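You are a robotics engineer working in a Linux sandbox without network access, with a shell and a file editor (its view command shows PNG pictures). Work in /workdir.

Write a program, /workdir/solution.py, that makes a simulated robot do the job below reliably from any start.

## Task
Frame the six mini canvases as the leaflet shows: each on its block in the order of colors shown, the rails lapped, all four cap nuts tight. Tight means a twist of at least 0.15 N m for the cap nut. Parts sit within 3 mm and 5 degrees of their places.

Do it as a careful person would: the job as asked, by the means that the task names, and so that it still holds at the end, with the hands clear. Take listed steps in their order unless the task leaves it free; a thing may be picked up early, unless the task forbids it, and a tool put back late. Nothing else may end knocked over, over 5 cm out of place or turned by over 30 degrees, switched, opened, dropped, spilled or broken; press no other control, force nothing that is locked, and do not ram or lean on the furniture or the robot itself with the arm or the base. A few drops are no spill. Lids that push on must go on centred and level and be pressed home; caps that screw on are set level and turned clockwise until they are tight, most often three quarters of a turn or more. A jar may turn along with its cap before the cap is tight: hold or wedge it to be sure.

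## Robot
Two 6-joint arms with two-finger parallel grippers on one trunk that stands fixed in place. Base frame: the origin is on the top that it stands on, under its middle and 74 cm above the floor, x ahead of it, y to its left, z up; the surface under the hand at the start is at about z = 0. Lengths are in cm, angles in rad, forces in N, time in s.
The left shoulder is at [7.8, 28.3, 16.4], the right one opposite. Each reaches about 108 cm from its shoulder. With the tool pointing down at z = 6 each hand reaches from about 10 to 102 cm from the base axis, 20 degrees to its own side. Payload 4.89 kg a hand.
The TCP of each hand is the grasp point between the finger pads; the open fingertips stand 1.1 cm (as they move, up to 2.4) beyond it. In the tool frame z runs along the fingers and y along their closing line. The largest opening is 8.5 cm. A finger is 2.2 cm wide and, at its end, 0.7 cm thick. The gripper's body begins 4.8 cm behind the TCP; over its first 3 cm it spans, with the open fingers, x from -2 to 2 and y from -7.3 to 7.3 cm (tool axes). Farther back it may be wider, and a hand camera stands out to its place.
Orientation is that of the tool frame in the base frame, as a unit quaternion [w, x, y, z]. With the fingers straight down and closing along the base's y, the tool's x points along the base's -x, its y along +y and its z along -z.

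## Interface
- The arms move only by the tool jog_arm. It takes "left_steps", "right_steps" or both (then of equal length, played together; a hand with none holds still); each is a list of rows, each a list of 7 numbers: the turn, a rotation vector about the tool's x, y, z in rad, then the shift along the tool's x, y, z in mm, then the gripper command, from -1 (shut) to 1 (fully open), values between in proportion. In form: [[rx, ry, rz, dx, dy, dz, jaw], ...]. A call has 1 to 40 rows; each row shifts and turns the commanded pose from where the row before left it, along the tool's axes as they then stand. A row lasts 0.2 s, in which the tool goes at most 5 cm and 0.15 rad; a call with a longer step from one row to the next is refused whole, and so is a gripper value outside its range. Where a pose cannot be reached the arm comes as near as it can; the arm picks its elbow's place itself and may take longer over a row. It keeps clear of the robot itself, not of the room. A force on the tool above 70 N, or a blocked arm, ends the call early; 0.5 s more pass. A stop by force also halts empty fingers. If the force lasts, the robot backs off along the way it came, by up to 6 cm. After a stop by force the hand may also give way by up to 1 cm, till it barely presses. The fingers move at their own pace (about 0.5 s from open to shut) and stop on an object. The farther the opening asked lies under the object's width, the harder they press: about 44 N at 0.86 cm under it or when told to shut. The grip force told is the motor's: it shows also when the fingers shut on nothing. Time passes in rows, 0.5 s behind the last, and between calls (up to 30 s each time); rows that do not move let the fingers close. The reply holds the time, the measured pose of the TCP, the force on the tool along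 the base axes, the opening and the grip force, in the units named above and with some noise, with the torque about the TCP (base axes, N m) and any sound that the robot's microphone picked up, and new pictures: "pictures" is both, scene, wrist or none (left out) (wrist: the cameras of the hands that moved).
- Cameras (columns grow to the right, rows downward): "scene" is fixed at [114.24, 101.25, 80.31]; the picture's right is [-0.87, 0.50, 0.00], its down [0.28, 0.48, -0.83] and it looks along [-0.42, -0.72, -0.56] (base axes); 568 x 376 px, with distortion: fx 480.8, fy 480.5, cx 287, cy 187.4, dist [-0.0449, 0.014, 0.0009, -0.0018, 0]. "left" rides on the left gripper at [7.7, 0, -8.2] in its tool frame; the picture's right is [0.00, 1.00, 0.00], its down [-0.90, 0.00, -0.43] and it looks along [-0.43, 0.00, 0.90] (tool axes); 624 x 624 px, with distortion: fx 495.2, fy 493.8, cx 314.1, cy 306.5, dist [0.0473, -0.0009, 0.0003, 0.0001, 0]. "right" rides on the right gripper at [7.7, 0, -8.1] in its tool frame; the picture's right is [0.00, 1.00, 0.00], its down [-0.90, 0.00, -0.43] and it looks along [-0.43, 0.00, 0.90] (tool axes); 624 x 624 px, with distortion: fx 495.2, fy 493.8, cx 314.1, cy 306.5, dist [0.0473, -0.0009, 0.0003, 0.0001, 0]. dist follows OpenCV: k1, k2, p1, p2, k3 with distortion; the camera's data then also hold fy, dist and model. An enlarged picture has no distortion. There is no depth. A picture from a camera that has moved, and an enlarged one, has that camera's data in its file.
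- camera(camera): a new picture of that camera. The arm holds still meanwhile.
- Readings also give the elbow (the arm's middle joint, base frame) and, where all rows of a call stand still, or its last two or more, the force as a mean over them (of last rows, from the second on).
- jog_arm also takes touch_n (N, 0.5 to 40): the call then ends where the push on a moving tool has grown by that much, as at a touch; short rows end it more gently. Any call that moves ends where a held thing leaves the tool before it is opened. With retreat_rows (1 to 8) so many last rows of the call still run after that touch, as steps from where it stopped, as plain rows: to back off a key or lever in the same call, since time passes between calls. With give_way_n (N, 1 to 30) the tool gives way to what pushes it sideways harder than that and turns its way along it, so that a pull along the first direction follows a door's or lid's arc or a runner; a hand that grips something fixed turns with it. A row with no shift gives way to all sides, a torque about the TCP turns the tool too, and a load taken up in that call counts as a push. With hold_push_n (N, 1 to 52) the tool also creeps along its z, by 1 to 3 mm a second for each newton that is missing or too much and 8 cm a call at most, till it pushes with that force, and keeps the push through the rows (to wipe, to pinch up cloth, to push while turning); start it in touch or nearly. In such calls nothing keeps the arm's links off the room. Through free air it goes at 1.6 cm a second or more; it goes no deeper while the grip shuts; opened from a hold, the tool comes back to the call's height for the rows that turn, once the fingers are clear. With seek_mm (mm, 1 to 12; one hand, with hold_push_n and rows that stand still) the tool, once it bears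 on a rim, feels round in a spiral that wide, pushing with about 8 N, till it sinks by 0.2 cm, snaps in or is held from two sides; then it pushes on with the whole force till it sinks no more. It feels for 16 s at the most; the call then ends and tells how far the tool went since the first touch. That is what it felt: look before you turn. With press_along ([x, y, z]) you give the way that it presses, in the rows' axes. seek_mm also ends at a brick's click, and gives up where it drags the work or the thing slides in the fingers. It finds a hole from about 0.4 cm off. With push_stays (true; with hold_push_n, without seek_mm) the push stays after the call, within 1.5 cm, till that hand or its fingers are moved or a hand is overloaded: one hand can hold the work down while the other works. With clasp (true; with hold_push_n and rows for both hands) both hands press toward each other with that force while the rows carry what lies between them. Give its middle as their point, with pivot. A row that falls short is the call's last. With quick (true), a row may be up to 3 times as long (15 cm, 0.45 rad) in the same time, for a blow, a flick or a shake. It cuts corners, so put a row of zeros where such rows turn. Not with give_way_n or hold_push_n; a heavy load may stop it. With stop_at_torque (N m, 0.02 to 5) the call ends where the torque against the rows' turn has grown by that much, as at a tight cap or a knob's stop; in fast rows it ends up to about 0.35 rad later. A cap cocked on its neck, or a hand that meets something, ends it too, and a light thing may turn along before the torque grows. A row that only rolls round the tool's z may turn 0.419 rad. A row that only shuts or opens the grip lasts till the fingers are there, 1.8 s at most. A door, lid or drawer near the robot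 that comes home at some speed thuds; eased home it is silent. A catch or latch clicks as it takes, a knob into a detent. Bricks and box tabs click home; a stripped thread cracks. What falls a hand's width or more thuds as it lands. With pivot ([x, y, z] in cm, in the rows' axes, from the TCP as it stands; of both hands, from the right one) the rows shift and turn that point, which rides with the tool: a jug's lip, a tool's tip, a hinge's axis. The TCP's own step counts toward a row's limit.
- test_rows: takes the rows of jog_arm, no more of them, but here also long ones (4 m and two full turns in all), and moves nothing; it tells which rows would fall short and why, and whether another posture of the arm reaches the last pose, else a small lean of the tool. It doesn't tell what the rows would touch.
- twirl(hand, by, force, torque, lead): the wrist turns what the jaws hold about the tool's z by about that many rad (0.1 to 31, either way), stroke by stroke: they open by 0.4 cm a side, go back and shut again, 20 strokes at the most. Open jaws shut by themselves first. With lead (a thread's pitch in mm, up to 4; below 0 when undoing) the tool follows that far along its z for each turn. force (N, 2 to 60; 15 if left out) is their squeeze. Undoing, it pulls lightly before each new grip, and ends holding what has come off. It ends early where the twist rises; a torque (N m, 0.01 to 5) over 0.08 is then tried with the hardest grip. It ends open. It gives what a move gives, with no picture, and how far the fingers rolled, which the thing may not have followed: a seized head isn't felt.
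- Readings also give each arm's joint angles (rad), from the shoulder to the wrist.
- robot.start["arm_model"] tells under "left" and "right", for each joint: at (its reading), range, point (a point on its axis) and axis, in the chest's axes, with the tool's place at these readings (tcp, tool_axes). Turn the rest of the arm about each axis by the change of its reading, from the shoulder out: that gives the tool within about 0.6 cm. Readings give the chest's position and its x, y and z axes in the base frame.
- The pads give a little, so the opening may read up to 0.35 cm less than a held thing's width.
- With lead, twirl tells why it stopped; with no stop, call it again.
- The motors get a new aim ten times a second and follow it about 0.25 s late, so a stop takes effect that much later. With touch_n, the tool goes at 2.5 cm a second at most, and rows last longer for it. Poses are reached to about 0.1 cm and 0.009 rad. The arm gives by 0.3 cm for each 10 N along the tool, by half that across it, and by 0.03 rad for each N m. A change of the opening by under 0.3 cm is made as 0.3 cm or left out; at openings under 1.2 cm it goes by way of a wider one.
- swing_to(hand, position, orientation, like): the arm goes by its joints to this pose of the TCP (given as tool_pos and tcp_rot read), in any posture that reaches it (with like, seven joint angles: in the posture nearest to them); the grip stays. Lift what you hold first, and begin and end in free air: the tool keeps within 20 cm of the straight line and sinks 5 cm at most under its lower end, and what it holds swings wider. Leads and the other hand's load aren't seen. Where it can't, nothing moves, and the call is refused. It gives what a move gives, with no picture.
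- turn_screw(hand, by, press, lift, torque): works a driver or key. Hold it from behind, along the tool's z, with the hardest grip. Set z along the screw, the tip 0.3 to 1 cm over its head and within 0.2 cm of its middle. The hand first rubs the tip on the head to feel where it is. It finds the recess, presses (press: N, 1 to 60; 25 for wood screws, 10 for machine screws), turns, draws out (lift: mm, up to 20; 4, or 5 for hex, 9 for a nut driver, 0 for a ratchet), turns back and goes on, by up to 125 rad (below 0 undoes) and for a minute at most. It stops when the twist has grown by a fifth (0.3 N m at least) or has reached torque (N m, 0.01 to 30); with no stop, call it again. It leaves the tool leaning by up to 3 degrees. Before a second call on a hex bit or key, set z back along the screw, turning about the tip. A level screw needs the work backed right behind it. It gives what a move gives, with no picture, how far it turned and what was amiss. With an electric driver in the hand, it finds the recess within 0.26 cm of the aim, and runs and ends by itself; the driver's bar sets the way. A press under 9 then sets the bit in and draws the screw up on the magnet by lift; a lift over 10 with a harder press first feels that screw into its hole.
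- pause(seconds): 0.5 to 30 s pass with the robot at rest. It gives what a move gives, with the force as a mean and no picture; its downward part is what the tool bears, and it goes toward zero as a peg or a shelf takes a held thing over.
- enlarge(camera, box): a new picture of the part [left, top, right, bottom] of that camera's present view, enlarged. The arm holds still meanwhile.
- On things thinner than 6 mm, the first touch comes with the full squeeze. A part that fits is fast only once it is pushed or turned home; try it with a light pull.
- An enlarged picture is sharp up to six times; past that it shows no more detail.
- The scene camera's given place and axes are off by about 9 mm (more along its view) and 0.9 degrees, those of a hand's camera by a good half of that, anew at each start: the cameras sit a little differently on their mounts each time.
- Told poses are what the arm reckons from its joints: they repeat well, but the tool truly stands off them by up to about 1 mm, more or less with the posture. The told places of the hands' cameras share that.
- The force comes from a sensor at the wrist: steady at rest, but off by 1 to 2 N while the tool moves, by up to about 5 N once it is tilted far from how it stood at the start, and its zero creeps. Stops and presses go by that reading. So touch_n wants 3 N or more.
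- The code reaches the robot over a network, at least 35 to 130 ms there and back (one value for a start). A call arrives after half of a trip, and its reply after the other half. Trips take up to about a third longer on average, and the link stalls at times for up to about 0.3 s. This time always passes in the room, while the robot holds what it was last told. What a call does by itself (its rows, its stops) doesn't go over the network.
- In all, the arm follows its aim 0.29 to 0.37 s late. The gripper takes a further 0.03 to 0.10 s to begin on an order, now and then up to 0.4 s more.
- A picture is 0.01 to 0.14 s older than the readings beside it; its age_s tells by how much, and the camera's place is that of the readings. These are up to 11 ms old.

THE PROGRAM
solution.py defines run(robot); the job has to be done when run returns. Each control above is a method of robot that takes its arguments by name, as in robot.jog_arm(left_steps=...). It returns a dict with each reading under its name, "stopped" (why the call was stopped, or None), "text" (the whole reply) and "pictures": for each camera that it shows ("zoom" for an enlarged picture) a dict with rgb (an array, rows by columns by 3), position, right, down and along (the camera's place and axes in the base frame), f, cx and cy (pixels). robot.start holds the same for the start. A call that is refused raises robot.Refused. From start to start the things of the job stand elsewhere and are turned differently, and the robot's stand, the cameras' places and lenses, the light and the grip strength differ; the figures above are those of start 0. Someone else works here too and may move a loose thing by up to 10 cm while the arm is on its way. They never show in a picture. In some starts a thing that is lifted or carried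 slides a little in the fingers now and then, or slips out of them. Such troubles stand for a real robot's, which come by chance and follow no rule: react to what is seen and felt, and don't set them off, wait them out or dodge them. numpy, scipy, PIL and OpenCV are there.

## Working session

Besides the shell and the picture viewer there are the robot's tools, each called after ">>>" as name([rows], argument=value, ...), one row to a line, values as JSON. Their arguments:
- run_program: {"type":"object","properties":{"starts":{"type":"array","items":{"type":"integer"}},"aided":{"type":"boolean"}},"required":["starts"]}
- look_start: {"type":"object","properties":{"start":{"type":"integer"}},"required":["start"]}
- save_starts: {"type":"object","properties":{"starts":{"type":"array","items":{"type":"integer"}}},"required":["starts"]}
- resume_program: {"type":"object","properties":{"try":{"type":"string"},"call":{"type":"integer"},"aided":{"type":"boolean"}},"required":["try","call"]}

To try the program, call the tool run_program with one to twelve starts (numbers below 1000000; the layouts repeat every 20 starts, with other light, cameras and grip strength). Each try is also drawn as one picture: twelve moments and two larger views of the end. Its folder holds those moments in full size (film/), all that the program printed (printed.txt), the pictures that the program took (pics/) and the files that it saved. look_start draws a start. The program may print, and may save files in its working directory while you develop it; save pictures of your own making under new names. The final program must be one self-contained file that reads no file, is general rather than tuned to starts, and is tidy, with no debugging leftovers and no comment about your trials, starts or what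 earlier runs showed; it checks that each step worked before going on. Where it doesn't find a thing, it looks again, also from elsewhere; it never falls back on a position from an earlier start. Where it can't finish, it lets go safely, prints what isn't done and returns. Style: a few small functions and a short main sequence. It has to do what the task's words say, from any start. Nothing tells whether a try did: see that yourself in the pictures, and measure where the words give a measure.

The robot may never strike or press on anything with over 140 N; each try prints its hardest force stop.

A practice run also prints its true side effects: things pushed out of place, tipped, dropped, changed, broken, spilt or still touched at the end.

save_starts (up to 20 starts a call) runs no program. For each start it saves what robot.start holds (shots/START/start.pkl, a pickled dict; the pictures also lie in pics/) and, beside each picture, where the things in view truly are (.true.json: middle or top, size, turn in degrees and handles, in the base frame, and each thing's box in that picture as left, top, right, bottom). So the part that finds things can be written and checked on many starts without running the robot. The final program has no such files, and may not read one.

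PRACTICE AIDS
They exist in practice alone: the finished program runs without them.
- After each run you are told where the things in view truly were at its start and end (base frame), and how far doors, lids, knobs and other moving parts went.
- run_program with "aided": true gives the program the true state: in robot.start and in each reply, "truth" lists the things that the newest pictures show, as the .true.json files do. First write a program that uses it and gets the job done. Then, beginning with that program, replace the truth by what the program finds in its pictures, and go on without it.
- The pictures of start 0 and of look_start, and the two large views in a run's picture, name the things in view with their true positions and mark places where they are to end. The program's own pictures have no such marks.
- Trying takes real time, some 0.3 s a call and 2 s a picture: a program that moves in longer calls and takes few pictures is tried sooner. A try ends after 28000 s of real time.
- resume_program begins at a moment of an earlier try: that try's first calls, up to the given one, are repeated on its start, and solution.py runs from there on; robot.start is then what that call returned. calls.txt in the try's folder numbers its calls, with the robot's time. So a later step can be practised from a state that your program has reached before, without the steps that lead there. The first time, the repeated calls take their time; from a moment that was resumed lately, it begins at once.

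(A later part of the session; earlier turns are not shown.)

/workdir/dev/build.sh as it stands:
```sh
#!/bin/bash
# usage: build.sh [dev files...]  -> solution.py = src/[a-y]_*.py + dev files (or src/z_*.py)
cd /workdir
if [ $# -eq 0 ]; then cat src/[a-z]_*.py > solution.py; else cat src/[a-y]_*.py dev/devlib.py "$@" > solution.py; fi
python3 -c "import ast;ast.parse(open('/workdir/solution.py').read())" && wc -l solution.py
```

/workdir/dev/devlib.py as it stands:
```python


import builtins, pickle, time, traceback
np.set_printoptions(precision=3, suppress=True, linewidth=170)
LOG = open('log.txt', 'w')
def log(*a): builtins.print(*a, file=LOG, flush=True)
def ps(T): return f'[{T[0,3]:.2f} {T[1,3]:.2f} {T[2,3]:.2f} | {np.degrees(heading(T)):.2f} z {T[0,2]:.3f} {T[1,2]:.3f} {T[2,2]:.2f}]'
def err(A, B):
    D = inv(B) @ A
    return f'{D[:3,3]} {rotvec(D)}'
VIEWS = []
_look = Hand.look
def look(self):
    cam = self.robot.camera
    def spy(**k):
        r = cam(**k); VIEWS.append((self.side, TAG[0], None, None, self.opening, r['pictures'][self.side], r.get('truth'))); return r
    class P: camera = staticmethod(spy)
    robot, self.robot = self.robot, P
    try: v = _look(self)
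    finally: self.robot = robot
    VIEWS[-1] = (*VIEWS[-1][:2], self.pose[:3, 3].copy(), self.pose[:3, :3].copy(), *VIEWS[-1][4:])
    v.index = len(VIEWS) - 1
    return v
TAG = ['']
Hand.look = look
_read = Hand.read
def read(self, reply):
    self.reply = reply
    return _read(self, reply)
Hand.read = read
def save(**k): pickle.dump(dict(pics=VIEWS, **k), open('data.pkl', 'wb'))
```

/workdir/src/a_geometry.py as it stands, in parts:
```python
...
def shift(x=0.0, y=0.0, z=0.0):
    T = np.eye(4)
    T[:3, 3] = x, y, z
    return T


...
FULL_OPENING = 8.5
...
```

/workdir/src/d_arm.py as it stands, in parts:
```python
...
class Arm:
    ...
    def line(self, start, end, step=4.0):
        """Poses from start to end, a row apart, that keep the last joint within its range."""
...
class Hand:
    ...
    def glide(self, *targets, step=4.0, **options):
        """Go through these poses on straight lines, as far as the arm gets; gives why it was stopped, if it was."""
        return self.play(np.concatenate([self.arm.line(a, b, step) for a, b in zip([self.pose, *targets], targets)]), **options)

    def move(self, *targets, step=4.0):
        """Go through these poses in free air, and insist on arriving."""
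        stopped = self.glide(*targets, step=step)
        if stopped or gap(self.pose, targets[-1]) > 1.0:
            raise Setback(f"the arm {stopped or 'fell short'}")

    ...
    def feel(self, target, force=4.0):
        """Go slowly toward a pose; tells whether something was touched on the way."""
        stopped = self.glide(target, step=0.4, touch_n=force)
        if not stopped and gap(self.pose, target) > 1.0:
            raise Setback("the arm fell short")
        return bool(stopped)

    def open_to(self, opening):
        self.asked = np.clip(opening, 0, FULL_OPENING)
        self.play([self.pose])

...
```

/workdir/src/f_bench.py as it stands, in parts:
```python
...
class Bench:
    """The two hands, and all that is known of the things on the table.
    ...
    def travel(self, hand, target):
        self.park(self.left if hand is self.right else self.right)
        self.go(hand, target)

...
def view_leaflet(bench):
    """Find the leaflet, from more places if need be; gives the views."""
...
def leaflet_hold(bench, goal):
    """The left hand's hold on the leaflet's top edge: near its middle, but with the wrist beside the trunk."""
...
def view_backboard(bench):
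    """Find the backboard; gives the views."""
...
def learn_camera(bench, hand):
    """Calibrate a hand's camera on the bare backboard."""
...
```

>>> run_program(starts=[50,51,52,53,55,57,58,59])

```text
start 50: the program ran to its end; ended at 1371 s after 495 calls; force stops 0; side effects: none; picture: runs/025_start50/film.png
truly, at the start (base frame, cm): frame backboard middle [54.7, 1.4, 2.2], turned 92.0 degrees; long rail middle [48.3, -38.8, 1.9], turned 7.0 degrees; short rail middle [54.0, -32.9, 1.9], turned -177.0 degrees; long rail middle [52.7, -27.2, 1.9], turned -177.0 degrees; short rail middle [46.0, -21.2, 1.9], turned 171.0 degrees; purple mini canvas middle [44.5, 31.0, 1.5], turned 90.0 degrees; pink mini canvas middle [55.5, 39.5, 1.5], turned 90.0 degrees; orange mini canvas middle [49.4, 21.6, 1.5], turned 92.0 degrees; yellow mini canvas middle [66.1, 22.6, 1.5], turned -98.0 degrees; teal mini canvas middle [44.5, 39.5, 1.5], turned 90.0 degrees; blue mini canvas middle [59.2, 30.8, 1.5], turned -172.0 degrees; cap nut middle [67.2, 33.5, 1.6], turned 139.0 degrees; cap nut middle [52.6, 31.3, 1.6], turned 54.0 degrees; cap nut middle [56.7, 17.4, 1.0], turned -175.0 degrees; cap nut middle [64.5, 39.7, 1.6], turned 90.0 degrees; parts board middle [52.5, 31.0, 0.5], turned 90.0 degrees
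truly, at the end (base frame, cm): frame backboard middle [54.4, 1.5, 2.2], turned 92.0 degrees; long rail middle [64.7, 1.7, 2.4], turned -88.0 degrees; short rail middle [54.9, -11.1, 2.4], turned -179.0 degrees; long rail middle [44.1, 1.2, 2.4], turned 92.0 degrees; short rail middle [54.1, 14.1, 2.4], turned -178.0 degrees; purple mini canvas middle [50.5, -5.7, 2.6], turned 92.0 degrees; pink mini canvas middle [50.3, 1.3, 2.6], turned 92.0 degrees; orange mini canvas middle [50.0, 8.3, 2.6], turned 92.0 degrees; yellow mini canvas middle [58.9, -5.4, 2.6], turned -88.0 degrees; teal mini canvas middle [58.7, 1.6, 2.6], turned 92.0 degrees; blue mini canvas middle [58.4, 8.5, 2.6], turned 92.0 degrees; cap nut middle [64.2, 14.4, 4.1], turned 101.0 degrees; cap nut middle [65.0, -10.8, 4.1], turned 0.0 degrees; cap nut middle [43.8, 13.7, 4.1], turned -74.0 degrees; cap nut middle [44.6, -11.5, 4.1], turned 24.0 degrees; paint-stained t-shirt middle [29.0, -53.5, 5.4], its own corners (two of the hem, then the upper outer ends) [[26.9, -62.9, 0.2], [27.3, -59.2, 0.1], [36.8, -63.4, 2.1], [30.6, -63.0, 0.2]], the middle of its top edge [28.9, -48.6, 9.9], 12% lying open

start 51: the program ran to its end; ended at 1331 s after 500 calls; force stops 0; side effects: none; picture: runs/025_start51/film.png
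truly, at the start (base frame, cm): frame backboard middle [56.6, 0.2, 2.2], turned -103.0 degrees; long rail middle [53.9, -39.7, 1.9], turned -176.0 degrees; short rail middle [54.4, -33.9, 1.9], turned -176.0 degrees; long rail middle [51.4, -28.5, 1.9], turned 175.0 degrees; short rail middle [53.5, -22.3, 1.9], turned -176.0 degrees; purple mini canvas middle [44.5, 31.0, 1.5], turned 90.0 degrees; pink mini canvas middle [57.9, 39.1, 1.5], turned -106.0 degrees; orange mini canvas middle [44.5, 22.5, 1.5], turned 90.0 degrees; yellow mini canvas middle [53.9, 23.1, 1.5], turned -105.0 degrees; teal mini canvas middle [44.5, 39.5, 1.5], turned 90.0 degrees; blue mini canvas middle [55.5, 31.0, 1.5], turned 90.0 degrees; cap nut middle [50.9, 36.7, 1.6], turned -52.0 degrees; cap nut middle [62.3, 32.5, 1.6], turned 88.0 degrees; cap nut middle [65.8, 37.3, 1.6], turned -41.0 degrees; cap nut middle [69.8, 19.6, 1.0], turned -90.0 degrees; parts board middle [52.5, 31.0, 0.5], turned 90.0 degrees
truly, at the end (base frame, cm): frame backboard middle [56.3, 0.2, 2.2], turned -103.0 degrees; long rail middle [46.3, 2.6, 2.4], turned -103.0 degrees; short rail middle [53.6, -12.1, 2.4], turned 167.0 degrees; long rail middle [66.4, -2.1, 2.4], turned 77.0 degrees; short rail middle [59.2, 12.5, 2.4], turned 167.0 degrees; purple mini canvas middle [50.7, -5.7, 2.6], turned 77.0 degrees; pink mini canvas middle [52.2, 1.1, 2.6], turned -103.0 degrees; orange mini canvas middle [53.8, 7.9, 2.6], turned 77.0 degrees; yellow mini canvas middle [58.9, -7.6, 2.6], turned -103.0 degrees; teal mini canvas middle [60.4, -0.7, 2.6], turned 77.0 degrees; blue mini canvas middle [61.9, 6.0, 2.6], turned 77.0 degrees; cap nut middle [63.5, -14.4, 4.1], turned -122.0 degrees;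 cap nut middle [43.6, -9.8, 4.1], turned 34.0 degrees; cap nut middle [69.1, 10.2, 4.1], turned -86.0 degrees; cap nut middle [49.2, 14.8, 4.1], turned -48.0 degrees; paint-stained t-shirt middle [29.0, -53.5, 5.4], its own corners (two of the hem, then the upper outer ends) [[26.9, -62.9, 0.2], [27.3, -59.2, 0.1], [36.8, -63.4, 2.1], [30.6, -63.0, 0.2]], the middle of its top edge [28.9, -48.6, 9.9], 12% lying open

start 52: the program ran to its end; ended at 1297 s after 505 calls; force stops 0; side effects: none; picture: runs/025_start52/film.png
truly, at the start (base frame, cm): frame backboard middle [51.1, 1.0, 2.2], turned 78.0 degrees; long rail middle [53.0, -38.3, 1.9], turned -179.0 degrees; short rail middle [59.5, -31.4, 1.9], turned -172.0 degrees; long rail middle [52.8, -26.7, 1.9], turned -179.0 degrees; short rail middle [53.6, -20.9, 1.9], turned -179.0 degrees; purple mini canvas middle [44.5, 31.0, 1.5], turned 90.0 degrees; pink mini canvas middle [55.5, 39.5, 1.5], turned 90.0 degrees; orange mini canvas middle [44.5, 22.5, 1.5], turned 90.0 degrees; yellow mini canvas middle [55.5, 22.5, 1.5], turned 90.0 degrees; teal mini canvas middle [44.5, 39.5, 1.5], turned 90.0 degrees; blue mini canvas middle [55.5, 31.0, 1.5], turned 90.0 degrees; cap nut middle [61.2, 33.7, 1.6], turned 88.0 degrees; cap nut middle [64.9, 32.1, 1.6], turned 62.0 degrees; cap nut middle [67.3, 23.1, 1.6], turned -159.0 degrees; cap nut middle [70.0, 40.1, 1.0], turned -88.0 degrees; parts board middle [52.5, 31.0, 0.5], turned 90.0 degrees
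truly, at the end (base frame, cm): frame backboard middle [50.8, 1.1, 2.2], turned 78.0 degrees; long rail middle [40.7, 3.3, 2.4], turned -102.0 degrees; short rail middle [48.1, -11.2, 2.4], turned 167.0 degrees; long rail middle [60.8, -1.1, 2.4], turned 78.0 degrees; short rail middle [53.5, 13.5, 2.4], turned 168.0 degrees; purple mini canvas middle [45.2, -4.9, 2.6], turned 78.0 degrees; pink mini canvas middle [46.7, 2.0, 2.6], turned 78.0 degrees; orange mini canvas middle [48.1, 8.8, 2.6], turned 78.0 degrees; yellow mini canvas middle [53.4, -6.6, 2.6], turned 78.0 degrees; teal mini canvas middle [54.9, 0.2, 2.6], turned 78.0 degrees; blue mini canvas middle [56.4, 7.0, 2.6], turned 78.0 degrees; cap nut middle [58.1, -13.4, 4.1], turned 15.0 degrees; cap nut middle [38.2, -9.1, 4.1], turned 16.0 degrees; cap nut middle [63.4, 11.3, 4.1], turned 151.0 degrees; cap nut middle [43.4, 15.5, 4.1], turned -72.0 degrees; paint-stained t-shirt middle [29.0, -53.5, 5.4], its own corners (two of the hem, then the upper outer ends) [[26.9, -62.9, 0.2], [27.3, -59.2, 0.1], [36.8, -63.4, 2.1], [30.6, -63.0, 0.2]], the middle of its top edge [28.9, -48.6, 9.9], 12% lying open
At the cap nut 3: the cap nut has slipped in the fingers.

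start 53: the program ran to its end; ended at 1346 s after 496 calls; force stops 0; side effects: none; picture: runs/025_start53/film.png
truly, at the start (base frame, cm): frame backboard middle [55.2, 5.2, 2.2], turned 92.0 degrees; long rail middle [51.8, -34.9, 1.9], turned 1.0 degrees; short rail middle [59.0, -26.4, 1.9], turned 180.0 degrees; long rail middle [58.0, -20.6, 1.9], turned 180.0 degrees; short rail middle [59.0, -14.8, 1.9], turned 180.0 degrees; purple mini canvas middle [49.6, 37.6, 1.5], turned 85.0 degrees; pink mini canvas middle [60.5, 44.5, 1.5], turned 90.0 degrees; orange mini canvas middle [49.8, 28.5, 1.5], turned -174.0 degrees; yellow mini canvas middle [59.5, 24.9, 1.5], turned 178.0 degrees; teal mini canvas middle [50.4, 46.3, 1.5], turned 15.0 degrees; blue mini canvas middle [60.5, 36.0, 1.5], turned 90.0 degrees; cap nut middle [66.9, 26.8, 1.6], turned -11.0 degrees; cap nut middle [69.0, 46.8, 1.6], turned -10.0 degrees; cap nut middle [72.8, 26.9, 1.6], turned -1.0 degrees; cap nut middle [69.7, 38.7, 1.6], turned 171.0 degrees; parts board middle [57.5, 36.0, 0.5], turned 90.0 degrees
truly, at the end (base frame, cm): frame backboard middle [54.9, 5.3, 2.2], turned 92.0 degrees; long rail middle [44.7, 5.1, 2.4], turned 92.0 degrees; short rail middle [55.3, -7.3, 2.4], turned -179.0 degrees; long rail middle [65.2, 5.7, 2.4], turned -88.0 degrees; short rail middle [54.5, 18.0, 2.4], turned -178.0 degrees; purple mini canvas middle [50.9, -1.8, 2.6], turned 92.0 degrees; pink mini canvas middle [50.7, 5.2, 2.6], turned 91.0 degrees; orange mini canvas middle [50.5, 12.1, 2.6], turned 92.0 degrees; yellow mini canvas middle [59.3, -1.6, 2.6], turned 92.0 degrees; teal mini canvas middle [59.1, 5.4, 2.6], turned -88.0 degrees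; blue mini canvas middle [58.9, 12.4, 2.6], turned 92.0 degrees; cap nut middle [65.5, -7.0, 4.1], turned -61.0 degrees; cap nut middle [45.1, -7.6, 4.1], turned -86.0 degrees; cap nut middle [44.3, 17.6, 4.1], turned -19.0 degrees; cap nut middle [64.7, 18.2, 4.1], turned 117.0 degrees; paint-stained t-shirt middle [34.0, -48.5, 5.4], its own corners (two of the hem, then the upper outer ends) [[31.9, -57.9, 0.2], [32.3, -54.2, 0.1], [41.8, -58.4, 2.1], [35.6, -58.0, 0.2]], the middle of its top edge [33.9, -43.6, 9.9], 12% lying open

start 55: the program ran to its end; ended at 1567 s after 625 calls; force stops 0; side effects: none; picture: runs/025_start55/film.png
truly, at the start (base frame, cm): frame backboard middle [50.4, 1.2, 2.2], turned 91.0 degrees; long rail middle [55.7, -39.9, 1.9], turned 177.0 degrees; short rail middle [57.0, -34.1, 1.9], turned 177.0 degrees; long rail middle [49.1, -27.6, 1.9], turned -10.0 degrees; short rail middle [60.2, -21.8, 1.9], turned 178.0 degrees; purple mini canvas middle [44.5, 31.0, 1.5], turned 90.0 degrees; pink mini canvas middle [55.1, 41.5, 1.5], turned 56.0 degrees; orange mini canvas middle [50.2, 22.2, 1.5], turned -171.0 degrees; yellow mini canvas middle [57.9, 22.7, 1.5], turned 3.0 degrees; teal mini canvas middle [44.5, 39.5, 1.5], turned 90.0 degrees; blue mini canvas middle [55.5, 31.0, 1.5], turned 90.0 degrees; cap nut middle [67.1, 17.2, 1.0], turned 178.0 degrees; cap nut middle [66.0, 26.3, 1.6], turned -100.0 degrees; cap nut middle [62.1, 32.6, 1.6], turned 48.0 degrees; cap nut middle [64.5, 39.7, 1.6], turned 90.0 degrees; parts board middle [52.5, 31.0, 0.5], turned 90.0 degrees
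truly, at the end (base frame, cm): frame backboard middle [49.9, 1.2, 2.2], turned 91.0 degrees; long rail middle [39.6, 1.1, 2.4], turned -89.0 degrees; short rail middle [49.7, 13.9, 2.4], turned -179.0 degrees; long rail middle [60.1, 1.5, 2.4], turned 91.0 degrees; short rail middle [50.2, -11.4, 2.4], turned -179.0 degrees; purple mini canvas middle [45.8, -5.8, 2.6], turned 91.0 degrees; pink mini canvas middle [45.7, 1.2, 2.6], turned 91.0 degrees; orange mini canvas middle [45.6, 8.2, 2.6], turned -89.0 degrees; yellow mini canvas middle [54.2, -5.7, 2.6], turned -89.0 degrees; teal mini canvas middle [54.0, 1.2, 2.6], turned 91.0 degrees; blue mini canvas middle [54.0, 8.2, 2.6], turned 91.0 degrees; cap nut middle [39.5, 13.6, 4.1], turned 157.0 degrees; cap nut middle [59.9, 14.0, 4.1], turned -139.0 degrees; cap nut middle [39.9, -11.6, 4.1], turned -13.0 degrees; cap nut middle [60.3, -11.2, 4.1], turned 21.0 degrees; paint-stained t-shirt middle [29.0, -53.5, 5.4], its own corners (two of the hem, then the upper outer ends) [[26.9, -62.9, 0.2], [27.3, -59.2, 0.1], [36.8, -63.4, 2.1], [30.6, -63.0, 0.2]], the middle of its top edge [28.9, -48.6, 9.9], 12% lying open
At the canvas on block 5: the fingers missed the canvas.
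At the short rail 2: the short rail is not where it was.
At the cap nut 4: the cap nut 4 does not sit right.

start 57: the program ran to its end; ended at 1659 s after 663 calls; force stops 0; side effects: none; picture: runs/025_start57/film.png
truly, at the start (base frame, cm): frame backboard middle [50.3, -0.7, 2.2], turned 88.0 degrees; long rail middle [49.5, -38.6, 1.9], turned 173.0 degrees; short rail middle [54.5, -34.0, 1.9], turned -179.0 degrees; long rail middle [50.9, -27.1, 1.9], turned 173.0 degrees; short rail middle [47.3, -20.2, 1.9], turned -7.0 degrees; purple mini canvas middle [44.5, 31.0, 1.5], turned 90.0 degrees; pink mini canvas middle [53.6, 39.4, 1.5], turned -98.0 degrees; orange mini canvas middle [45.9, 19.8, 1.5], turned -172.0 degrees; yellow mini canvas middle [56.7, 20.2, 1.5], turned -48.0 degrees; teal mini canvas middle [44.5, 39.5, 1.5], turned 90.0 degrees; blue mini canvas middle [57.4, 30.4, 1.5], turned -172.0 degrees; cap nut middle [69.8, 32.8, 1.0], turned -94.0 degrees; cap nut middle [64.5, 28.1, 1.6], turned 90.0 degrees; cap nut middle [66.6, 18.1, 1.2], turned -53.0 degrees; cap nut middle [66.0, 38.7, 1.6], turned -75.0 degrees; parts board middle [52.5, 31.0, 0.5], turned 90.0 degrees
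truly, at the end (base frame, cm): frame backboard middle [50.0, -0.6, 2.2], turned 87.0 degrees; long rail middle [60.3, -1.1, 2.4], turned -93.0 degrees; short rail middle [49.5, -13.2, 2.4], turned 177.0 degrees; long rail middle [39.8, -0.1, 2.4], turned -93.0 degrees; short rail middle [50.6, 12.1, 2.4], turned -3.0 degrees; purple mini canvas middle [45.5, -7.5, 2.6], turned 87.0 degrees; pink mini canvas middle [45.9, -0.4, 2.6], turned -93.0 degrees; orange mini canvas middle [46.1, 6.6, 2.6], turned -93.0 degrees; yellow mini canvas middle [53.9, -7.8, 2.6], turned -93.0 degrees; teal mini canvas middle [54.3, -0.8, 2.6], turned 88.0 degrees; blue mini canvas middle [54.6, 6.2, 2.6], turned 87.0 degrees; cap nut middle [60.8, 11.5, 4.1], turned -126.0 degrees; cap nut middle [59.6, -13.7, 4.1], turned 30.0 degrees; cap nut middle [39.2, -12.7, 4.1], turned -21.0 degrees; cap nut middle [40.4, 12.4, 4.1], turned -156.0 degrees; parts board middle [52.5, 31.0, 0.5], turned 90.0 degrees
At the long rail 2: the arm stopped in row 4 (right hand): the held thing left the tool; the commanded pose is now the measured one.
At the cap nut 2: the arm stopped in row 5 (left hand): the held thing left the tool; the commanded pose is now the measured one.
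Could not tidy up: the leaflet does not come along.

start 58: the program ran to its end; ended at 1310 s after 485 calls; force stops 0; side effects: none; picture: runs/025_start58/film.png
truly, at the start (base frame, cm): frame backboard middle [54.7, 4.1, 2.2], turned 93.0 degrees; long rail middle [57.0, -33.5, 1.9], turned 170.0 degrees; short rail middle [52.8, -27.4, 1.9], turned 176.0 degrees; long rail middle [52.2, -21.5, 1.9], turned 176.0 degrees; short rail middle [53.6, -15.8, 1.9], turned 176.0 degrees; purple mini canvas middle [44.5, 36.0, 1.5], turned 90.0 degrees; pink mini canvas middle [55.5, 44.5, 1.5], turned 90.0 degrees; orange mini canvas middle [46.2, 25.3, 1.5], turned 163.0 degrees; yellow mini canvas middle [55.5, 27.5, 1.5], turned 90.0 degrees; teal mini canvas middle [45.4, 46.4, 1.5], turned 122.0 degrees; blue mini canvas middle [55.5, 36.0, 1.5], turned 90.0 degrees; cap nut middle [63.4, 26.1, 1.6], turned 147.0 degrees; cap nut middle [67.7, 30.8, 1.6], turned 85.0 degrees; cap nut middle [66.7, 35.7, 1.6], turned 16.0 degrees; cap nut middle [67.4, 43.4, 1.6], turned -59.0 degrees; leaflet middle [21.4, 12.9, 13.3], turned 92.0 degrees
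truly, at the end (base frame, cm): frame backboard middle [54.5, 4.2, 2.2], turned 93.0 degrees; long rail middle [44.2, 3.8, 2.4], turned -87.0 degrees; short rail middle [53.9, 16.8, 2.4], turned -177.0 degrees; long rail middle [64.7, 4.7, 2.4], turned -87.0 degrees; short rail middle [55.2, -8.4, 2.4], turned -178.0 degrees; purple mini canvas middle [50.7, -3.0, 2.6], turned 93.0 degrees; pink mini canvas middle [50.2, 3.9, 2.6], turned 93.0 degrees; orange mini canvas middle [49.9, 10.9, 2.6], turned 93.0 degrees; yellow mini canvas middle [59.0, -2.6, 2.6], turned 93.0 degrees; teal mini canvas middle [58.7, 4.4, 2.6], turned 93.0 degrees; blue mini canvas middle [58.4, 11.4, 2.6], turned 93.0 degrees; cap nut middle [65.3, -7.9, 4.1], turned 98.0 degrees; cap nut middle [44.9, -8.9, 4.1], turned 33.0 degrees; cap nut middle [43.7, 16.3, 4.1], turned -19.0 degrees; cap nut middle [64.1, 17.2, 4.1], turned -106.0 degrees; paint-stained t-shirt middle [29.0, -48.5, 5.4], its own corners (two of the hem, then the upper outer ends) [[26.9, -57.9, 0.2], [27.3, -54.2, 0.1], [36.8, -58.4, 2.1], [30.6, -58.0, 0.2]], the middle of its top edge [28.9, -43.6, 9.9], 12% lying open

start 59: the program ran to its end; ended at 1535 s after 597 calls; force stops 0; side effects: none; picture: runs/025_start59/film.png
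truly, at the start (base frame, cm): frame backboard middle [46.8, 2.7, 2.2], turned 93.0 degrees; long rail middle [56.0, -39.2, 1.9], turned -167.0 degrees; short rail middle [55.7, -33.3, 1.9], turned -167.0 degrees; long rail middle [55.0, -27.2, 1.9], turned -175.0 degrees; short rail middle [54.3, -20.8, 1.9], turned 8.0 degrees; purple mini canvas middle [44.5, 31.0, 1.5], turned 90.0 degrees; pink mini canvas middle [59.5, 41.7, 1.5], turned 22.0 degrees; orange mini canvas middle [44.5, 22.5, 1.5], turned 90.0 degrees; yellow mini canvas middle [55.5, 22.5, 1.5], turned 90.0 degrees; teal mini canvas middle [44.5, 39.5, 1.5], turned 90.0 degrees; blue mini canvas middle [55.5, 31.0, 1.5], turned 90.0 degrees; cap nut middle [66.9, 20.7, 1.6], turned 41.0 degrees; cap nut middle [61.9, 26.6, 1.6], turned 69.0 degrees; cap nut middle [62.6, 33.5, 1.6], turned -98.0 degrees; cap nut middle [69.9, 38.9, 1.0], turned -94.0 degrees; parts board middle [52.5, 31.0, 0.5], turned 90.0 degrees
truly, at the end (base frame, cm): frame backboard middle [46.4, 2.7, 2.2], turned 92.0 degrees; long rail middle [56.6, 3.2, 2.4], turned -88.0 degrees; short rail middle [46.9, -9.9, 2.4], turned -178.0 degrees; long rail middle [36.1, 2.4, 2.4], turned -88.0 degrees; short rail middle [46.0, 15.4, 2.4], turned 2.0 degrees; purple mini canvas middle [42.5, -4.4, 2.6], turned 92.0 degrees; pink mini canvas middle [42.2, 2.6, 2.6], turned -88.0 degrees; orange mini canvas middle [41.9, 9.6, 2.6], turned 92.0 degrees; yellow mini canvas middle [50.9, -4.1, 2.6], turned 92.0 degrees; teal mini canvas middle [50.6, 2.9, 2.6], turned 91.0 degrees; blue mini canvas middle [50.4, 9.9, 2.6], turned 92.0 degrees; cap nut middle [56.1, 15.7, 4.1], turned 3.0 degrees; cap nut middle [57.1,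 -9.5, 4.1], turned 54.0 degrees; cap nut middle [36.7, -10.2, 4.1], turned -148.0 degrees; cap nut middle [35.7, 14.9, 4.1], turned -47.0 degrees; paint-stained t-shirt middle [29.0, -53.5, 5.4], its own corners (two of the hem, then the upper outer ends) [[26.9, -62.9, 0.2], [27.3, -59.2, 0.1], [36.8, -63.4, 2.1], [30.6, -63.0, 0.2]], the middle of its top edge [28.9, -48.6, 9.9], 12% lying open
At the canvas on block 6: the arm stopped in row 7 (left hand): the held thing left the tool; the commanded pose is now the measured one.
At the cap nut 1: the fingers missed the cap nut.
At the cap nut 4: the cap nut is not where it was.
```

```bash
cd /workdir; grep -n "leaflet" runs/025_start57/log.txt | cut -c1-200; dev/lg 025_start57 "tidy_up" 60 220
```

```text
1:find_leaflet () = <leaflet [21.40 -2.81 13.42 | 82.03 z 0.858 -0.120 0.50] 0.94>
5:find_leaflet () = <leaflet [21.08 -3.44 13.42 | 82.04 z 0.858 -0.120 0.50] 0.97>
165:  324s > move_leaflet ([21.09 -0.21 13.42 | 84.27 z 0.862 -0.086 0.50])
169:    find_leaflet () = <leaflet [20.89 -0.92 13.42 | 83.18 z 0.860 -0.103 0.50] 0.86>
427:  1562s > move_leaflet ([21.08 -3.44 13.42 | 82.04 z 0.858 -0.120 0.50])
431:    find_leaflet () = <leaflet [21.34 -1.28 13.42 | 85.16 z 0.863 -0.073 0.50] 0.97>
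435:    find_leaflet () = <leaflet [21.29 -1.29 13.42 | 85.28 z 0.863 -0.071 0.50] 0.97>
439:    find_leaflet () = <leaflet [21.39 -1.29 13.42 | 85.58 z 0.863 -0.067 0.50] 0.98>
440:!!! Could not tidy up: the leaflet does not come along.
1562s > tidy_up ()
  1562s > empty_hands ()
  1562s > move_leaflet ([21.08 -3.44 13.42 | 82.04 z 0.858 -0.120 0.50])
    feel False [13.69 0.93 25.88 | 83.02 z 0.498 -0.062 -0.86] off [ 0.006 -0.016 -0.026] F [3.2, -0.9, 2.2] w 8.48
    open 0.00 -> 0.32 F 23.1
    STOP left stopped in row 2 (left hand): touch [4.8, 10.0, 2.2] [-0.16, 0.54, 0.48]
    find_leaflet () = <leaflet [21.34 -1.28 13.42 | 85.16 z 0.863 -0.073 0.50] 0.97>
    feel False [14.04 0.32 25.89 | 85.10 z 0.500 -0.044 -0.86] off [-0.029 -0.014 -0.016] F [2.8, -0.8, 2.1] w 8.53
    open 0.00 -> 0.32 F 22.7
    STOP left stopped in row 2 (left hand): touch [5.9, 10.9, 1.3] [-0.19, 0.61, 0.5]
    find_leaflet () = <leaflet [21.29 -1.29 13.42 | 85.28 z 0.863 -0.071 0.50] 0.97>
    feel False [14.04 0.32 25.93 | 85.50 z 0.495 -0.037 -0.87] off [0.024 0.01  0.024] F [4.2, -0.4, 1.3] w 8.53
    open 0.00 -> 0.32 F 22.7
    STOP left stopped in row 2 (left hand): touch [5.7, 12.4, 2.3] [-0.34, 0.67, 0.4]
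    find_leaflet () = <leaflet [21.39 -1.29 13.42 | 85.58 z 0.863 -0.067 0.50] 0.98>
!!! Could not tidy up: the leaflet does not come along.
END 1659s cpu 232s views 145 to do 0 board <backboard [50.09 -0.74 -0.00 | 87.28 z1.00] 0.13>
```

View /workdir/runs/025_start57/film.png

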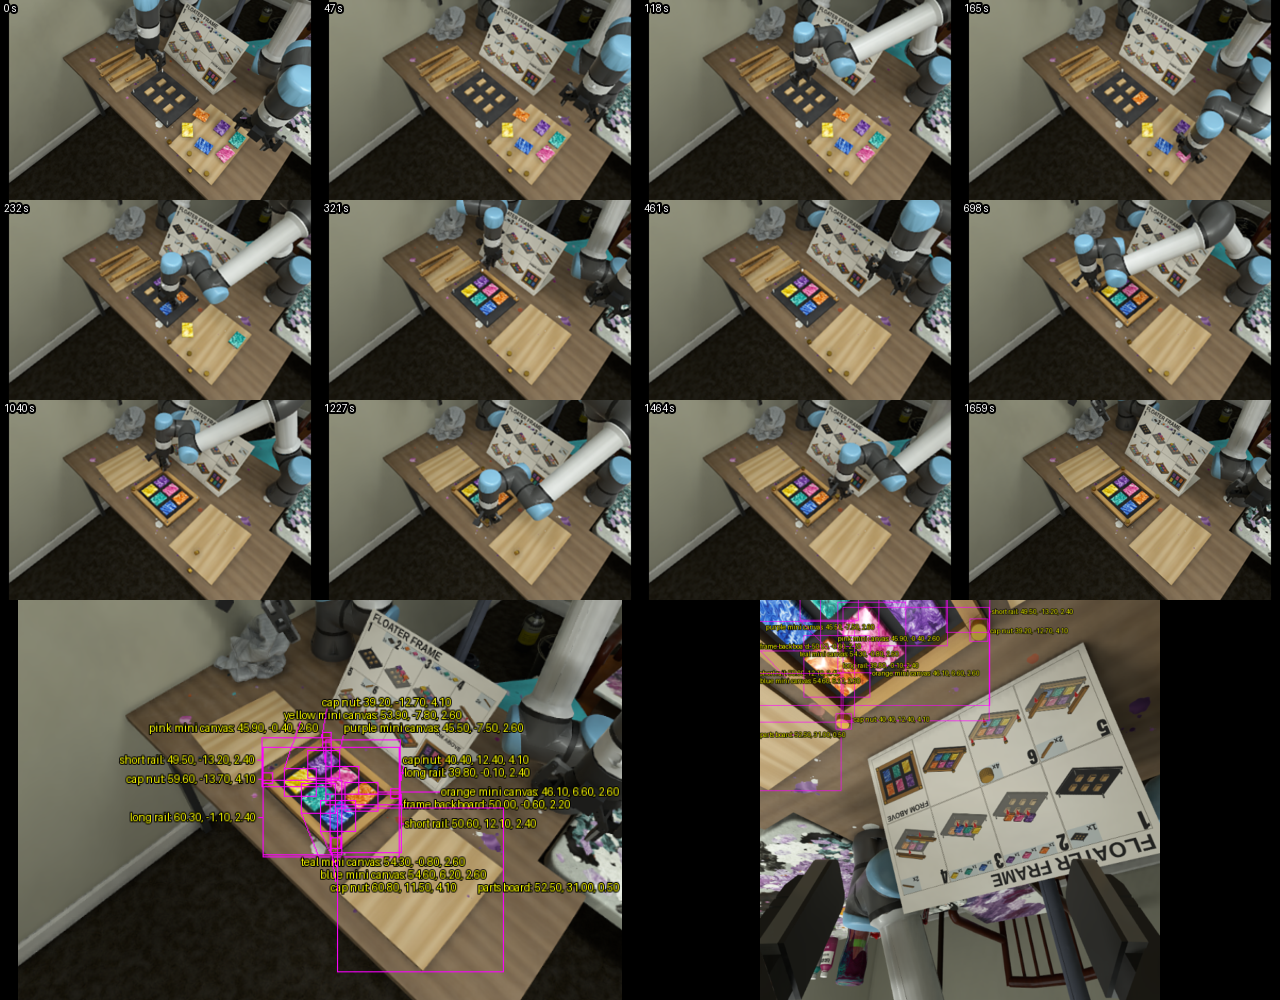

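```bash
cd /workdir && for d in runs/02[45]_start*; do echo "== $d $(sed -n 1,8p $d/log.txt | grep find_leaflet | tail -1 | cut -c27-55)"; grep -A4 "> move_leaflet" $d/log.txt | grep -v "open 0\|^--" | sed 's/ z [-0-9. ]*\]/]/g; s/stopped in row . (left hand): //; s/off \[[^]]*\]//' | cut -c1-110 | paste -sd' ' | sed 's/  */ /g; s/\([0-9]*s > move\)/\n\1/g'; done
```

```text
== runs/024_start62  [25.62 -10.53 13.42 | 80.59 
 
335s > move_leaflet ([26.35 -6.00 13.42 | 90.00]) feel False [19.56 -1.41 25.92 | 80.62] F [-1.3, 1.3, 0.0] w 8.51 find_leaflet () = <leaflet [26.19 -6.62 13.42 | 89.09] 0.95> open 3.30 -> 3.33 F 0.0 
1307s > move_leaflet ([25.62 -10.53 13.42 | 80.59]) feel False [18.88 1.50 25.96 | 88.84] F [-1.9, 2.1, 1.1] w 8.51 STOP left the force on the tool changed by as much as was asked; the commanded pose now lies on the row's find_leaflet () = <leaflet [26.05 -10.71 13.42 | 82.60] 0.98>
== runs/024_start65  [27.69 -2.20 13.42 | 90.00 z

== runs/024_start67  [27.15 -0.01 13.42 | 80.37 z
 
460s > move_leaflet ([22.84 -5.79 13.42 | 95.73]) feel False [20.72 6.19 25.92 | 80.10] F [0.0, -0.5, 0.3] w 8.47 find_leaflet () = <leaflet [22.76 -5.92 13.42 | 95.91] 0.98> open 3.20 -> 3.18 F 0.0 
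1274s > move_leaflet ([27.15 -0.01 13.42 | 80.37]) feel False [14.92 -1.72 25.86 | 95.76] F [-0.3, -0.3, -0.2] w 8.5 find_leaflet () = <leaflet [26.90 0.05 13.42 | 80.33] 0.99> END 1311s cpu 79s views 97 to do 0 board <backboard [65.54 3.88 -0.00 | 89.25] 0.13>
== runs/024_start68  [21.38 -4.86 13.42 | 82.13 z
 
324s > move_leaflet ([22.84 -3.79 13.42 | 95.73]) feel False [14.52 -0.93 25.87 | 82.09] F [4.3, 0.6, 2.0] w 8.51 STOP left the force on the tool changed by as much as was asked; the commanded pose now lies on the row's find_leaflet () = <leaflet [22.76 -5.38 13.42 | 94.06] 0.97> 
1387s > move_leaflet ([21.38 -4.86 13.42 | 82.13]) feel False [14.93 -1.49 25.87 | 95.61] F [4.3, 0.9, 2.2] w 8.49 STOP left the force on the tool changed by as much as was asked; the commanded pose now lies on the row's find_leaflet () = <leaflet [22.28 -4.05 13.42 | 92.01] 0.97>
== runs/024_start69  [26.10 10.19 13.42 | 76.55 z
 
908s > move_leaflet ([26.31 -4.42 13.42 | 78.54]) feel False [19.16 12.85 25.89 | 76.62] F [-0.9, 0.4, 0.0] w 8.51 find_leaflet () = <leaflet [26.11 -4.35 13.42 | 78.18] 0.98> open 3.20 -> 3.23 F 0.0 
1342s > move_leaflet ([26.10 10.19 13.42 | 76.55]) feel False [19.14 -1.90 25.96 | 78.19] F [-0.4, 0.3, 0.4] w 8.51 find_leaflet () = <leaflet [25.89 10.23 13.42 | 76.42] 0.96> END 1378s cpu 122s views 113 to do 0 board <backboard [59.09 1.01 0.00 | 16.89] 0.00>
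== runs/025_start50  [22.55 7.97 13.42 | 87.16 z 
 
148s > move_leaflet ([22.84 1.79 13.42 | 84.27]) feel False [15.23 8.31 25.89 | 87.40] F [0.5, 0.1, 1.8] w 8.53 find_leaflet () = <leaflet [22.44 1.72 13.42 | 84.11] 0.98> open 6.10 -> 6.11 F 0.1 
1336s > move_leaflet ([22.55 7.97 13.42 | 87.16]) feel False [15.06 2.50 25.91 | 83.92] F [0.2, 0.2, 2.0] w 8.53 find_leaflet () = <leaflet [22.42 8.11 13.42 | 86.79] 0.97> END 1370s cpu 78s views 101 to do 0 board <backboard [54.44 1.34 -0.00 | 91.66] 0.10>
== runs/025_start51  [23.10 11.37 13.42 | 85.66 z
 
641s > move_leaflet ([22.84 -0.21 13.42 | 84.27]) feel False [15.75 11.94 25.89 | 85.80] F [-1.3, -0.3, -0.5] w 8.53 find_leaflet () = <leaflet [22.29 -0.33 13.42 | 83.98] 0.84> open 3.20 -> 3.24 F 0.1 
1296s > move_leaflet ([23.10 11.37 13.42 | 85.66]) feel False [14.97 0.42 26.00 | 83.70] F [-1.1, 0.1, -0.7] w 8.48 STOP left the force on the tool changed by as much as was asked; the commanded pose now lies on the row's find_leaflet () = <leaflet [23.08 11.44 13.42 | 84.96] 0.95>
== runs/025_start52  [21.88 -4.26 13.42 | 97.72 z

== runs/025_start53  [27.73 7.26 13.42 | 101.86 z
 
150s > move_leaflet ([26.31 2.42 13.42 | 101.46]) feel False [20.59 5.75 25.96 | 101.91] F [-0.6, -1.9, -0.4] w 8.53 find_leaflet () = <leaflet [26.16 2.25 13.42 | 101.08] 0.97> open 6.10 -> 6.08 F 0.1 
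498s > move_leaflet ([28.09 2.21 13.42 | 95.73]) feel False [18.88 0.81 25.95 | 101.06] F [-1.0, -1.1, -0.7] w 8.53 find_leaflet () = <leaflet [28.06 2.30 13.42 | 95.87] 0.97> open 3.20 -> 3.24 F 0.1 
1312s > move_leaflet ([27.73 7.26 13.42 | 101.86]) feel False [20.75 1.51 26.00 | 95.90] F [-1.4, -1.0, -1.5] w 8.53 find_leaflet () = <leaflet [27.61 7.22 13.42 | 101.57] 0.98> END 1346s cpu 76s views 100 to do 0 board <backboard [55.02 5.32 0.00 | 91.64] 0.13>
== runs/025_start55  [26.47 0.32 13.42 | 88.22 z 

== runs/025_start57  [21.08 -3.44 13.42 | 82.04 z
 
324s > move_leaflet ([21.09 -0.21 13.42 | 84.27]) feel False [13.91 -1.40 25.94 | 82.23] F [3.6, -0.4, 1.4] w 8.53 STOP left the force on the tool changed by as much as was asked; the commanded pose now lies on the row's find_leaflet () = <leaflet [20.89 -0.92 13.42 | 83.18] 0.86> 
1562s > move_leaflet ([21.08 -3.44 13.42 | 82.04]) feel False [13.69 0.93 25.88 | 83.02] F [3.2, -0.9, 2.2] w 8.48 STOP left the force on the tool changed by as much as was asked; the commanded pose now lies on the row's find_leaflet () = <leaflet [21.34 -1.28 13.42 | 85.16] 0.97>
== runs/025_start58  [25.18 12.85 13.42 | 88.76 z
 
660s > move_leaflet ([24.60 -0.00 13.42 | 90.00]) feel False [17.87 13.00 25.96 | 88.61] F [-1.6, -0.5, -0.6] w 8.51 find_leaflet () = <leaflet [24.67 0.12 13.42 | 90.12] 0.99> open 3.20 -> 3.17 F 0.0 
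1275s > move_leaflet ([25.18 12.85 13.42 | 88.76]) feel False [17.29 0.03 25.93 | 90.21] F [-1.2, 0.1, -0.5] w 8.51 find_leaflet () = <leaflet [25.19 12.89 13.42 | 88.11] 0.98> END 1310s cpu 74s views 100 to do 0 board <backboard [54.57 4.13 -0.00 | 92.73] 0.12>
== runs/025_start59  [21.83 -5.61 13.42 | 86.67 z
 
391s > move_leaflet ([22.85 -2.00 13.42 | 90.00]) feel False [14.71 -1.23 25.82 | 86.75] F [0.0, -0.4, 1.0] w 8.51 find_leaflet () = <leaflet [22.58 -3.22 13.42 | 89.44] 0.95> open 3.30 -> 3.36 F 0.1 
1501s > move_leaflet ([21.83 -5.61 13.42 | 86.67]) feel False [15.33 0.79 25.84 | 89.53] F [-0.7, 0.2, 1.1] w 8.51 STOP left the force on the tool changed by as much as was asked; the commanded pose now lies on the row's find_leaflet () = <leaflet [21.47 -4.92 13.42 | 92.77] 0.87>
```

```bash
cd /workdir && dev/lg 025_start55 "install.*cap nut 4" 60 200
```

```text
1249s > install (<cap nut 4 [12.60 10.20 4.10 | 0.00 z1.00] 0.00>)
  best_move () = None
  1249s > rearrange ()
    best_move () = (<grip left c1.2 o3.2 <cap nut [67.20 17.20 0.92 | 86.18 z -0.067 -0.998 -0.00] 0.88> hold [-1.87 0.00 0.78 | 180.00 z 0.924 0.000 -0.38]> [55.45 31.03 2.01 | 0.04 z 0.559 0.000 0.8
    open 3.20 -> 3.13 F 0.0
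    locate (v142 v143)) = <cap nut [67.04 17.13 0.71 | -91.82 z -0.032 -0.999 0.00] 0.90>
    settle 5s [ 0.021 -0.01   0.012] [-0.006 -0.001 -0.003]
    feel False [67.00 16.36 2.64 | 88.35 z 0.018 0.381 -0.92] off [-0.019  0.004  0.051] F [0.3, 0.5, -1.5] w 3.13
    1262s > lift ()
      open 1.20 -> 2.08 F 41.4
    1265s > set_down ()
      STOP left stopped in row 19 (left hand): touch [-1.1, 1.4, -0.7] [-0.19, -0.22, -0.16]
      feel True [54.35 30.94 3.61 | -179.62 z 0.548 -0.005 -0.84] off [ 0.063 -0.058  0.278] F [-1.1, 1.4, -0.7] w 2.08
      open 2.60 -> 2.59 F 0.1
  best_move () = (<grip left c0.5 o3.2 <cap nut [55.45 31.03 1.59 | 0.00 z1.00] 0.88> hold [-0.00 0.00 2.03 | 180.00 z-1.00]> [39.63 13.66 4.10 | -29.20 z1.00])
  open 3.20 -> 3.21 F 0.1
  locate (v144 v145)) = <cap nut [54.70 30.93 1.64 | 0.00 z1.00] 0.90>
  best_move () = (<grip left c0.5 o3.2 <cap nut [54.70 30.93 1.64 | 0.00 z1.00] 0.90> hold [-0.00 0.00 2.03 | 180.00 z-1.00]> [39.63 13.66 4.10 | -29.20 z1.00])
  open 3.20 -> 3.21 F 0.0
  locate (v146 v147)) = <cap nut [54.73 30.90 1.56 | 0.00 z1.00] 0.90>
  settle 3s [-0.018  0.004 -0.018] [-0.002  0.004  0.002]
  feel False [54.73 30.90 3.54 | 179.89 z-1.00] off [ 0.002  0.004 -0.048] F [0.6, 1.3, -0.5] w 3.21
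  1291s > lift ()
    open 1.20 -> 2.08 F 34.6
  1293s > lower ()
    fit (v148)) = <cap nut [42.22 12.18 7.49 | -29.07 z1.00] 0.90>
    fit (v148)) = <frame [49.96 1.24 -0.00 | 90.48 z1.00] 0.78>
    fit (v148)) = <backboard [49.99 1.26 -0.00 | 90.61 z1.00] 0.22>
    fit (v148)) = <stud [39.62 13.76 -0.00 | 0.00 z1.00] 0.87>
    settle 3s [-0.011 -0.034  0.004] [0.002 0.006 0.   ]
    STOP left stopped in row 4 (left hand): touch [0.5, 1.3, 0.0] [-0.17, 0.02, 0.0]
    feel True [39.65 13.71 6.64 | 150.34 z-1.00] off [-0.03   0.     0.994] F [0.5, 1.3, 0.0] w 2.08
  lower  = [39.62 13.76 4.10 | -29.39 z1.00]
  1301s > tighten ()
    open 3.20 -> 3.21 F 0.0
    settle 6s [ 0.033 -0.016 -0.008] [ 0.001 -0.004 -0.002]
    twirl dz -0.32 [39.59 13.70 6.40 | 11.14 z-1.00] w 3.21 rolled: 18.151, 'strokes': 7
    settle 2s [-0.017 -0.036  0.022] [-0.     0.004  0.004]
    twirl dz -0.28 [39.39 13.65 6.22 | 11.25 z -0.005 -0.013 -1.00] w 3.21 rolled: 15.708, 'strokes': 6
    settle 3s [ 0.003 -0.006  0.002] [ 0.006  0.001 -0.002]
    STOP left the twist at the wrist rose to the torque asked for [1.0, 1.7, -1.4] [-0.24, 0.14, -0.01]
    twirl dz -0.08 [39.46 13.62 6.25 | 152.71 z-1.00] w 3.24 rolled: 4.398, 'strokes': 4
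  open 3.20 -> 3.24 F 0.0
  1475s > check ()
    fit (v149 v150)) = <frame [49.91 1.28 -0.00 | 91.00 z1.00] 0.76>
    fit (v149 v150)) = <backboard [49.94 1.24 -0.00 | 91.12 z1.00] 0.11>
    locate (v149 v150)) = <cap nut 4 [39.56 13.57 3.76 | 0.00 z1.00] 0.88>
!!! At the cap nut 4: the cap nut 4 does not sit right.
  1477s > empty_hands ()
  1477s > survey ()
    find_backboard () = <backboard [49.87 1.30 -0.00 | 91.08 z1.00] 0.81>
    find_parts () = (<cap nut [39.47 13.58 3.84 | 0.00 z1.00] 0.90>)
  best_move () = (<grip left c3.2 o2.6 <cap nut [39.47 13.58 3.84 | 0.00 z1.00] 0.90> hold [0.00 0.00 2.03 | 90.00 z-1.00]> [39.44 13.70 4.10 | 61.08 z1.00])
  open 2.60 -> 2.65 F 0.1
  locate (v163 v164)) = <cap nut [39.45 13.61 4.05 | 0.00 z1.00] 0.83>
  settle 4s [ 0.011 -0.021 -0.014] [ 0.001 -0.004  0.003]
  feel False [39.48 13.56 6.04 | 89.84 z-1.00] off [ 0.031 -0.051 -0.034] F [0.7, 1.8, -0.9] w 2.65
  1543s > tighten ()
    open 3.20 -> 3.24 F 0.3
    settle 2s [-0.019  0.029  0.062] [ 0.     0.003 -0.003]
```

```bash
cd /workdir && cat > dev/r_leaf2.py <<'E'


def run(robot):
    bench = Bench(robot)
    view_leaflet(bench)
    view_backboard(bench)
    learn_camera(bench, bench.right)
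    view_leaflet(bench)
    home = bench.leaflet.pose
    log('home', ps(home))
    hand = bench.left
    def note(tag, target=None):
        r = hand.reply
        log(tag, ps(hand.pose), 'want', ps(target) if target is not None else '', 'F', r['left_wrist_force'], r['left_ft_torque'], 'w', hand.opening, 'j', r['left_joint angles'], r['stopped'])
        extra = [l for l in r['text'].split('\n') if not l.startswith(('left_', 'right_', 'time', 'chest'))]
        if extra: log('    ', extra)
    for goal in (shift(0, -3, 0) @ home, home):
        hold = leaflet_hold(bench, goal)
        tool = bench.leaflet.pose @ hold
        hand.open_to(FULL_OPENING)
        bench.travel(hand, shift(10, 0, 8) @ tool)
        hand.move(shift(z=5) @ tool, shift(z=2.5) @ tool)
        hand.feel(tool); note('at', tool)
        hand.open_to(0); note('shut')
        hand.glide(shift(z=0.6) @ tool, step=0.5); note('up', shift(z=0.6) @ tool)
        for share in (0.33, 0.66, 1):
            t = hand.arm.line(shift(z=0.6) @ tool, shift(z=0.6) @ goal @ hold, 0.1)
            t = t[int(share * (len(t) - 1))]
            hand.glide(t, step=1.5); note('along', t)
        robot.camera(camera='scene'); robot.camera(camera='left')
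        hand.glide(shift(z=-0.6) @ hand.pose, step=0.4, touch_n=4); note('down')
        hand.open_to(FULL_OPENING); note('open')
        hand.glide(shift(z=5) @ hand.pose, step=2)
        hand.glide(shift(10, 0, 3) @ hand.pose)
        view_leaflet(bench)
        log('leaflet', ps(bench.leaflet.pose), 'goal', ps(goal))
E
dev/build.sh dev/r_leaf2.py
```

```text
1499 solution.py
```

>>> run_program(starts=[57])

```text
start 57: the program ran to its end; ended at 134 s after 90 calls; force stops 0; side effects: none; picture: runs/026_start57/film.png
truly, at the start (base frame, cm): frame backboard middle [50.3, -0.7, 2.2], turned 88.0 degrees; long rail middle [49.5, -38.6, 1.9], turned 173.0 degrees; short rail middle [54.5, -34.0, 1.9], turned -179.0 degrees; long rail middle [50.9, -27.1, 1.9], turned 173.0 degrees; short rail middle [47.3, -20.2, 1.9], turned -7.0 degrees; purple mini canvas middle [44.5, 31.0, 1.5], turned 90.0 degrees; pink mini canvas middle [53.6, 39.4, 1.5], turned -98.0 degrees; orange mini canvas middle [45.9, 19.8, 1.5], turned -172.0 degrees; yellow mini canvas middle [56.7, 20.2, 1.5], turned -48.0 degrees; teal mini canvas middle [44.5, 39.5, 1.5], turned 90.0 degrees; blue mini canvas middle [57.4, 30.4, 1.5], turned -172.0 degrees; cap nut middle [69.8, 32.8, 1.0], turned -94.0 degrees; cap nut middle [64.5, 28.1, 1.6], turned 90.0 degrees; cap nut middle [66.6, 18.1, 1.2], turned -53.0 degrees; cap nut middle [66.0, 38.7, 1.6], turned -75.0 degrees; parts board middle [52.5, 31.0, 0.5], turned 90.0 degrees
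truly, at the end (base frame, cm): frame backboard middle [50.3, -0.7, 2.2], turned 88.0 degrees; long rail middle [49.5, -38.6, 1.9], turned 173.0 degrees; short rail middle [54.5, -34.0, 1.9], turned -179.0 degrees; long rail middle [50.9, -27.1, 1.9], turned 173.0 degrees; short rail middle [47.3, -20.2, 1.9], turned -7.0 degrees; purple mini canvas middle [44.5, 31.0, 1.5], turned 90.0 degrees; pink mini canvas middle [53.6, 39.4, 1.5], turned -98.0 degrees; orange mini canvas middle [45.9, 19.8, 1.5], turned -172.0 degrees; yellow mini canvas middle [56.7, 20.2, 1.5], turned -48.0 degrees; teal mini canvas middle [44.5, 39.5, 1.5], turned 90.0 degrees; blue mini canvas middle [57.4, 30.4, 1.5], turned -172.0 degrees; cap nut middle [69.8, 32.8, 1.0], turned -94.0 degrees; cap nut middle [64.5, 28.1, 1.6], turned 90.0 degrees; cap nut middle [66.6, 18.1, 1.2], turned -53.0 degrees; cap nut middle [66.0, 38.7, 1.6], turned -75.0 degrees; parts board middle [52.5, 31.0, 0.5], turned 90.0 degrees
```

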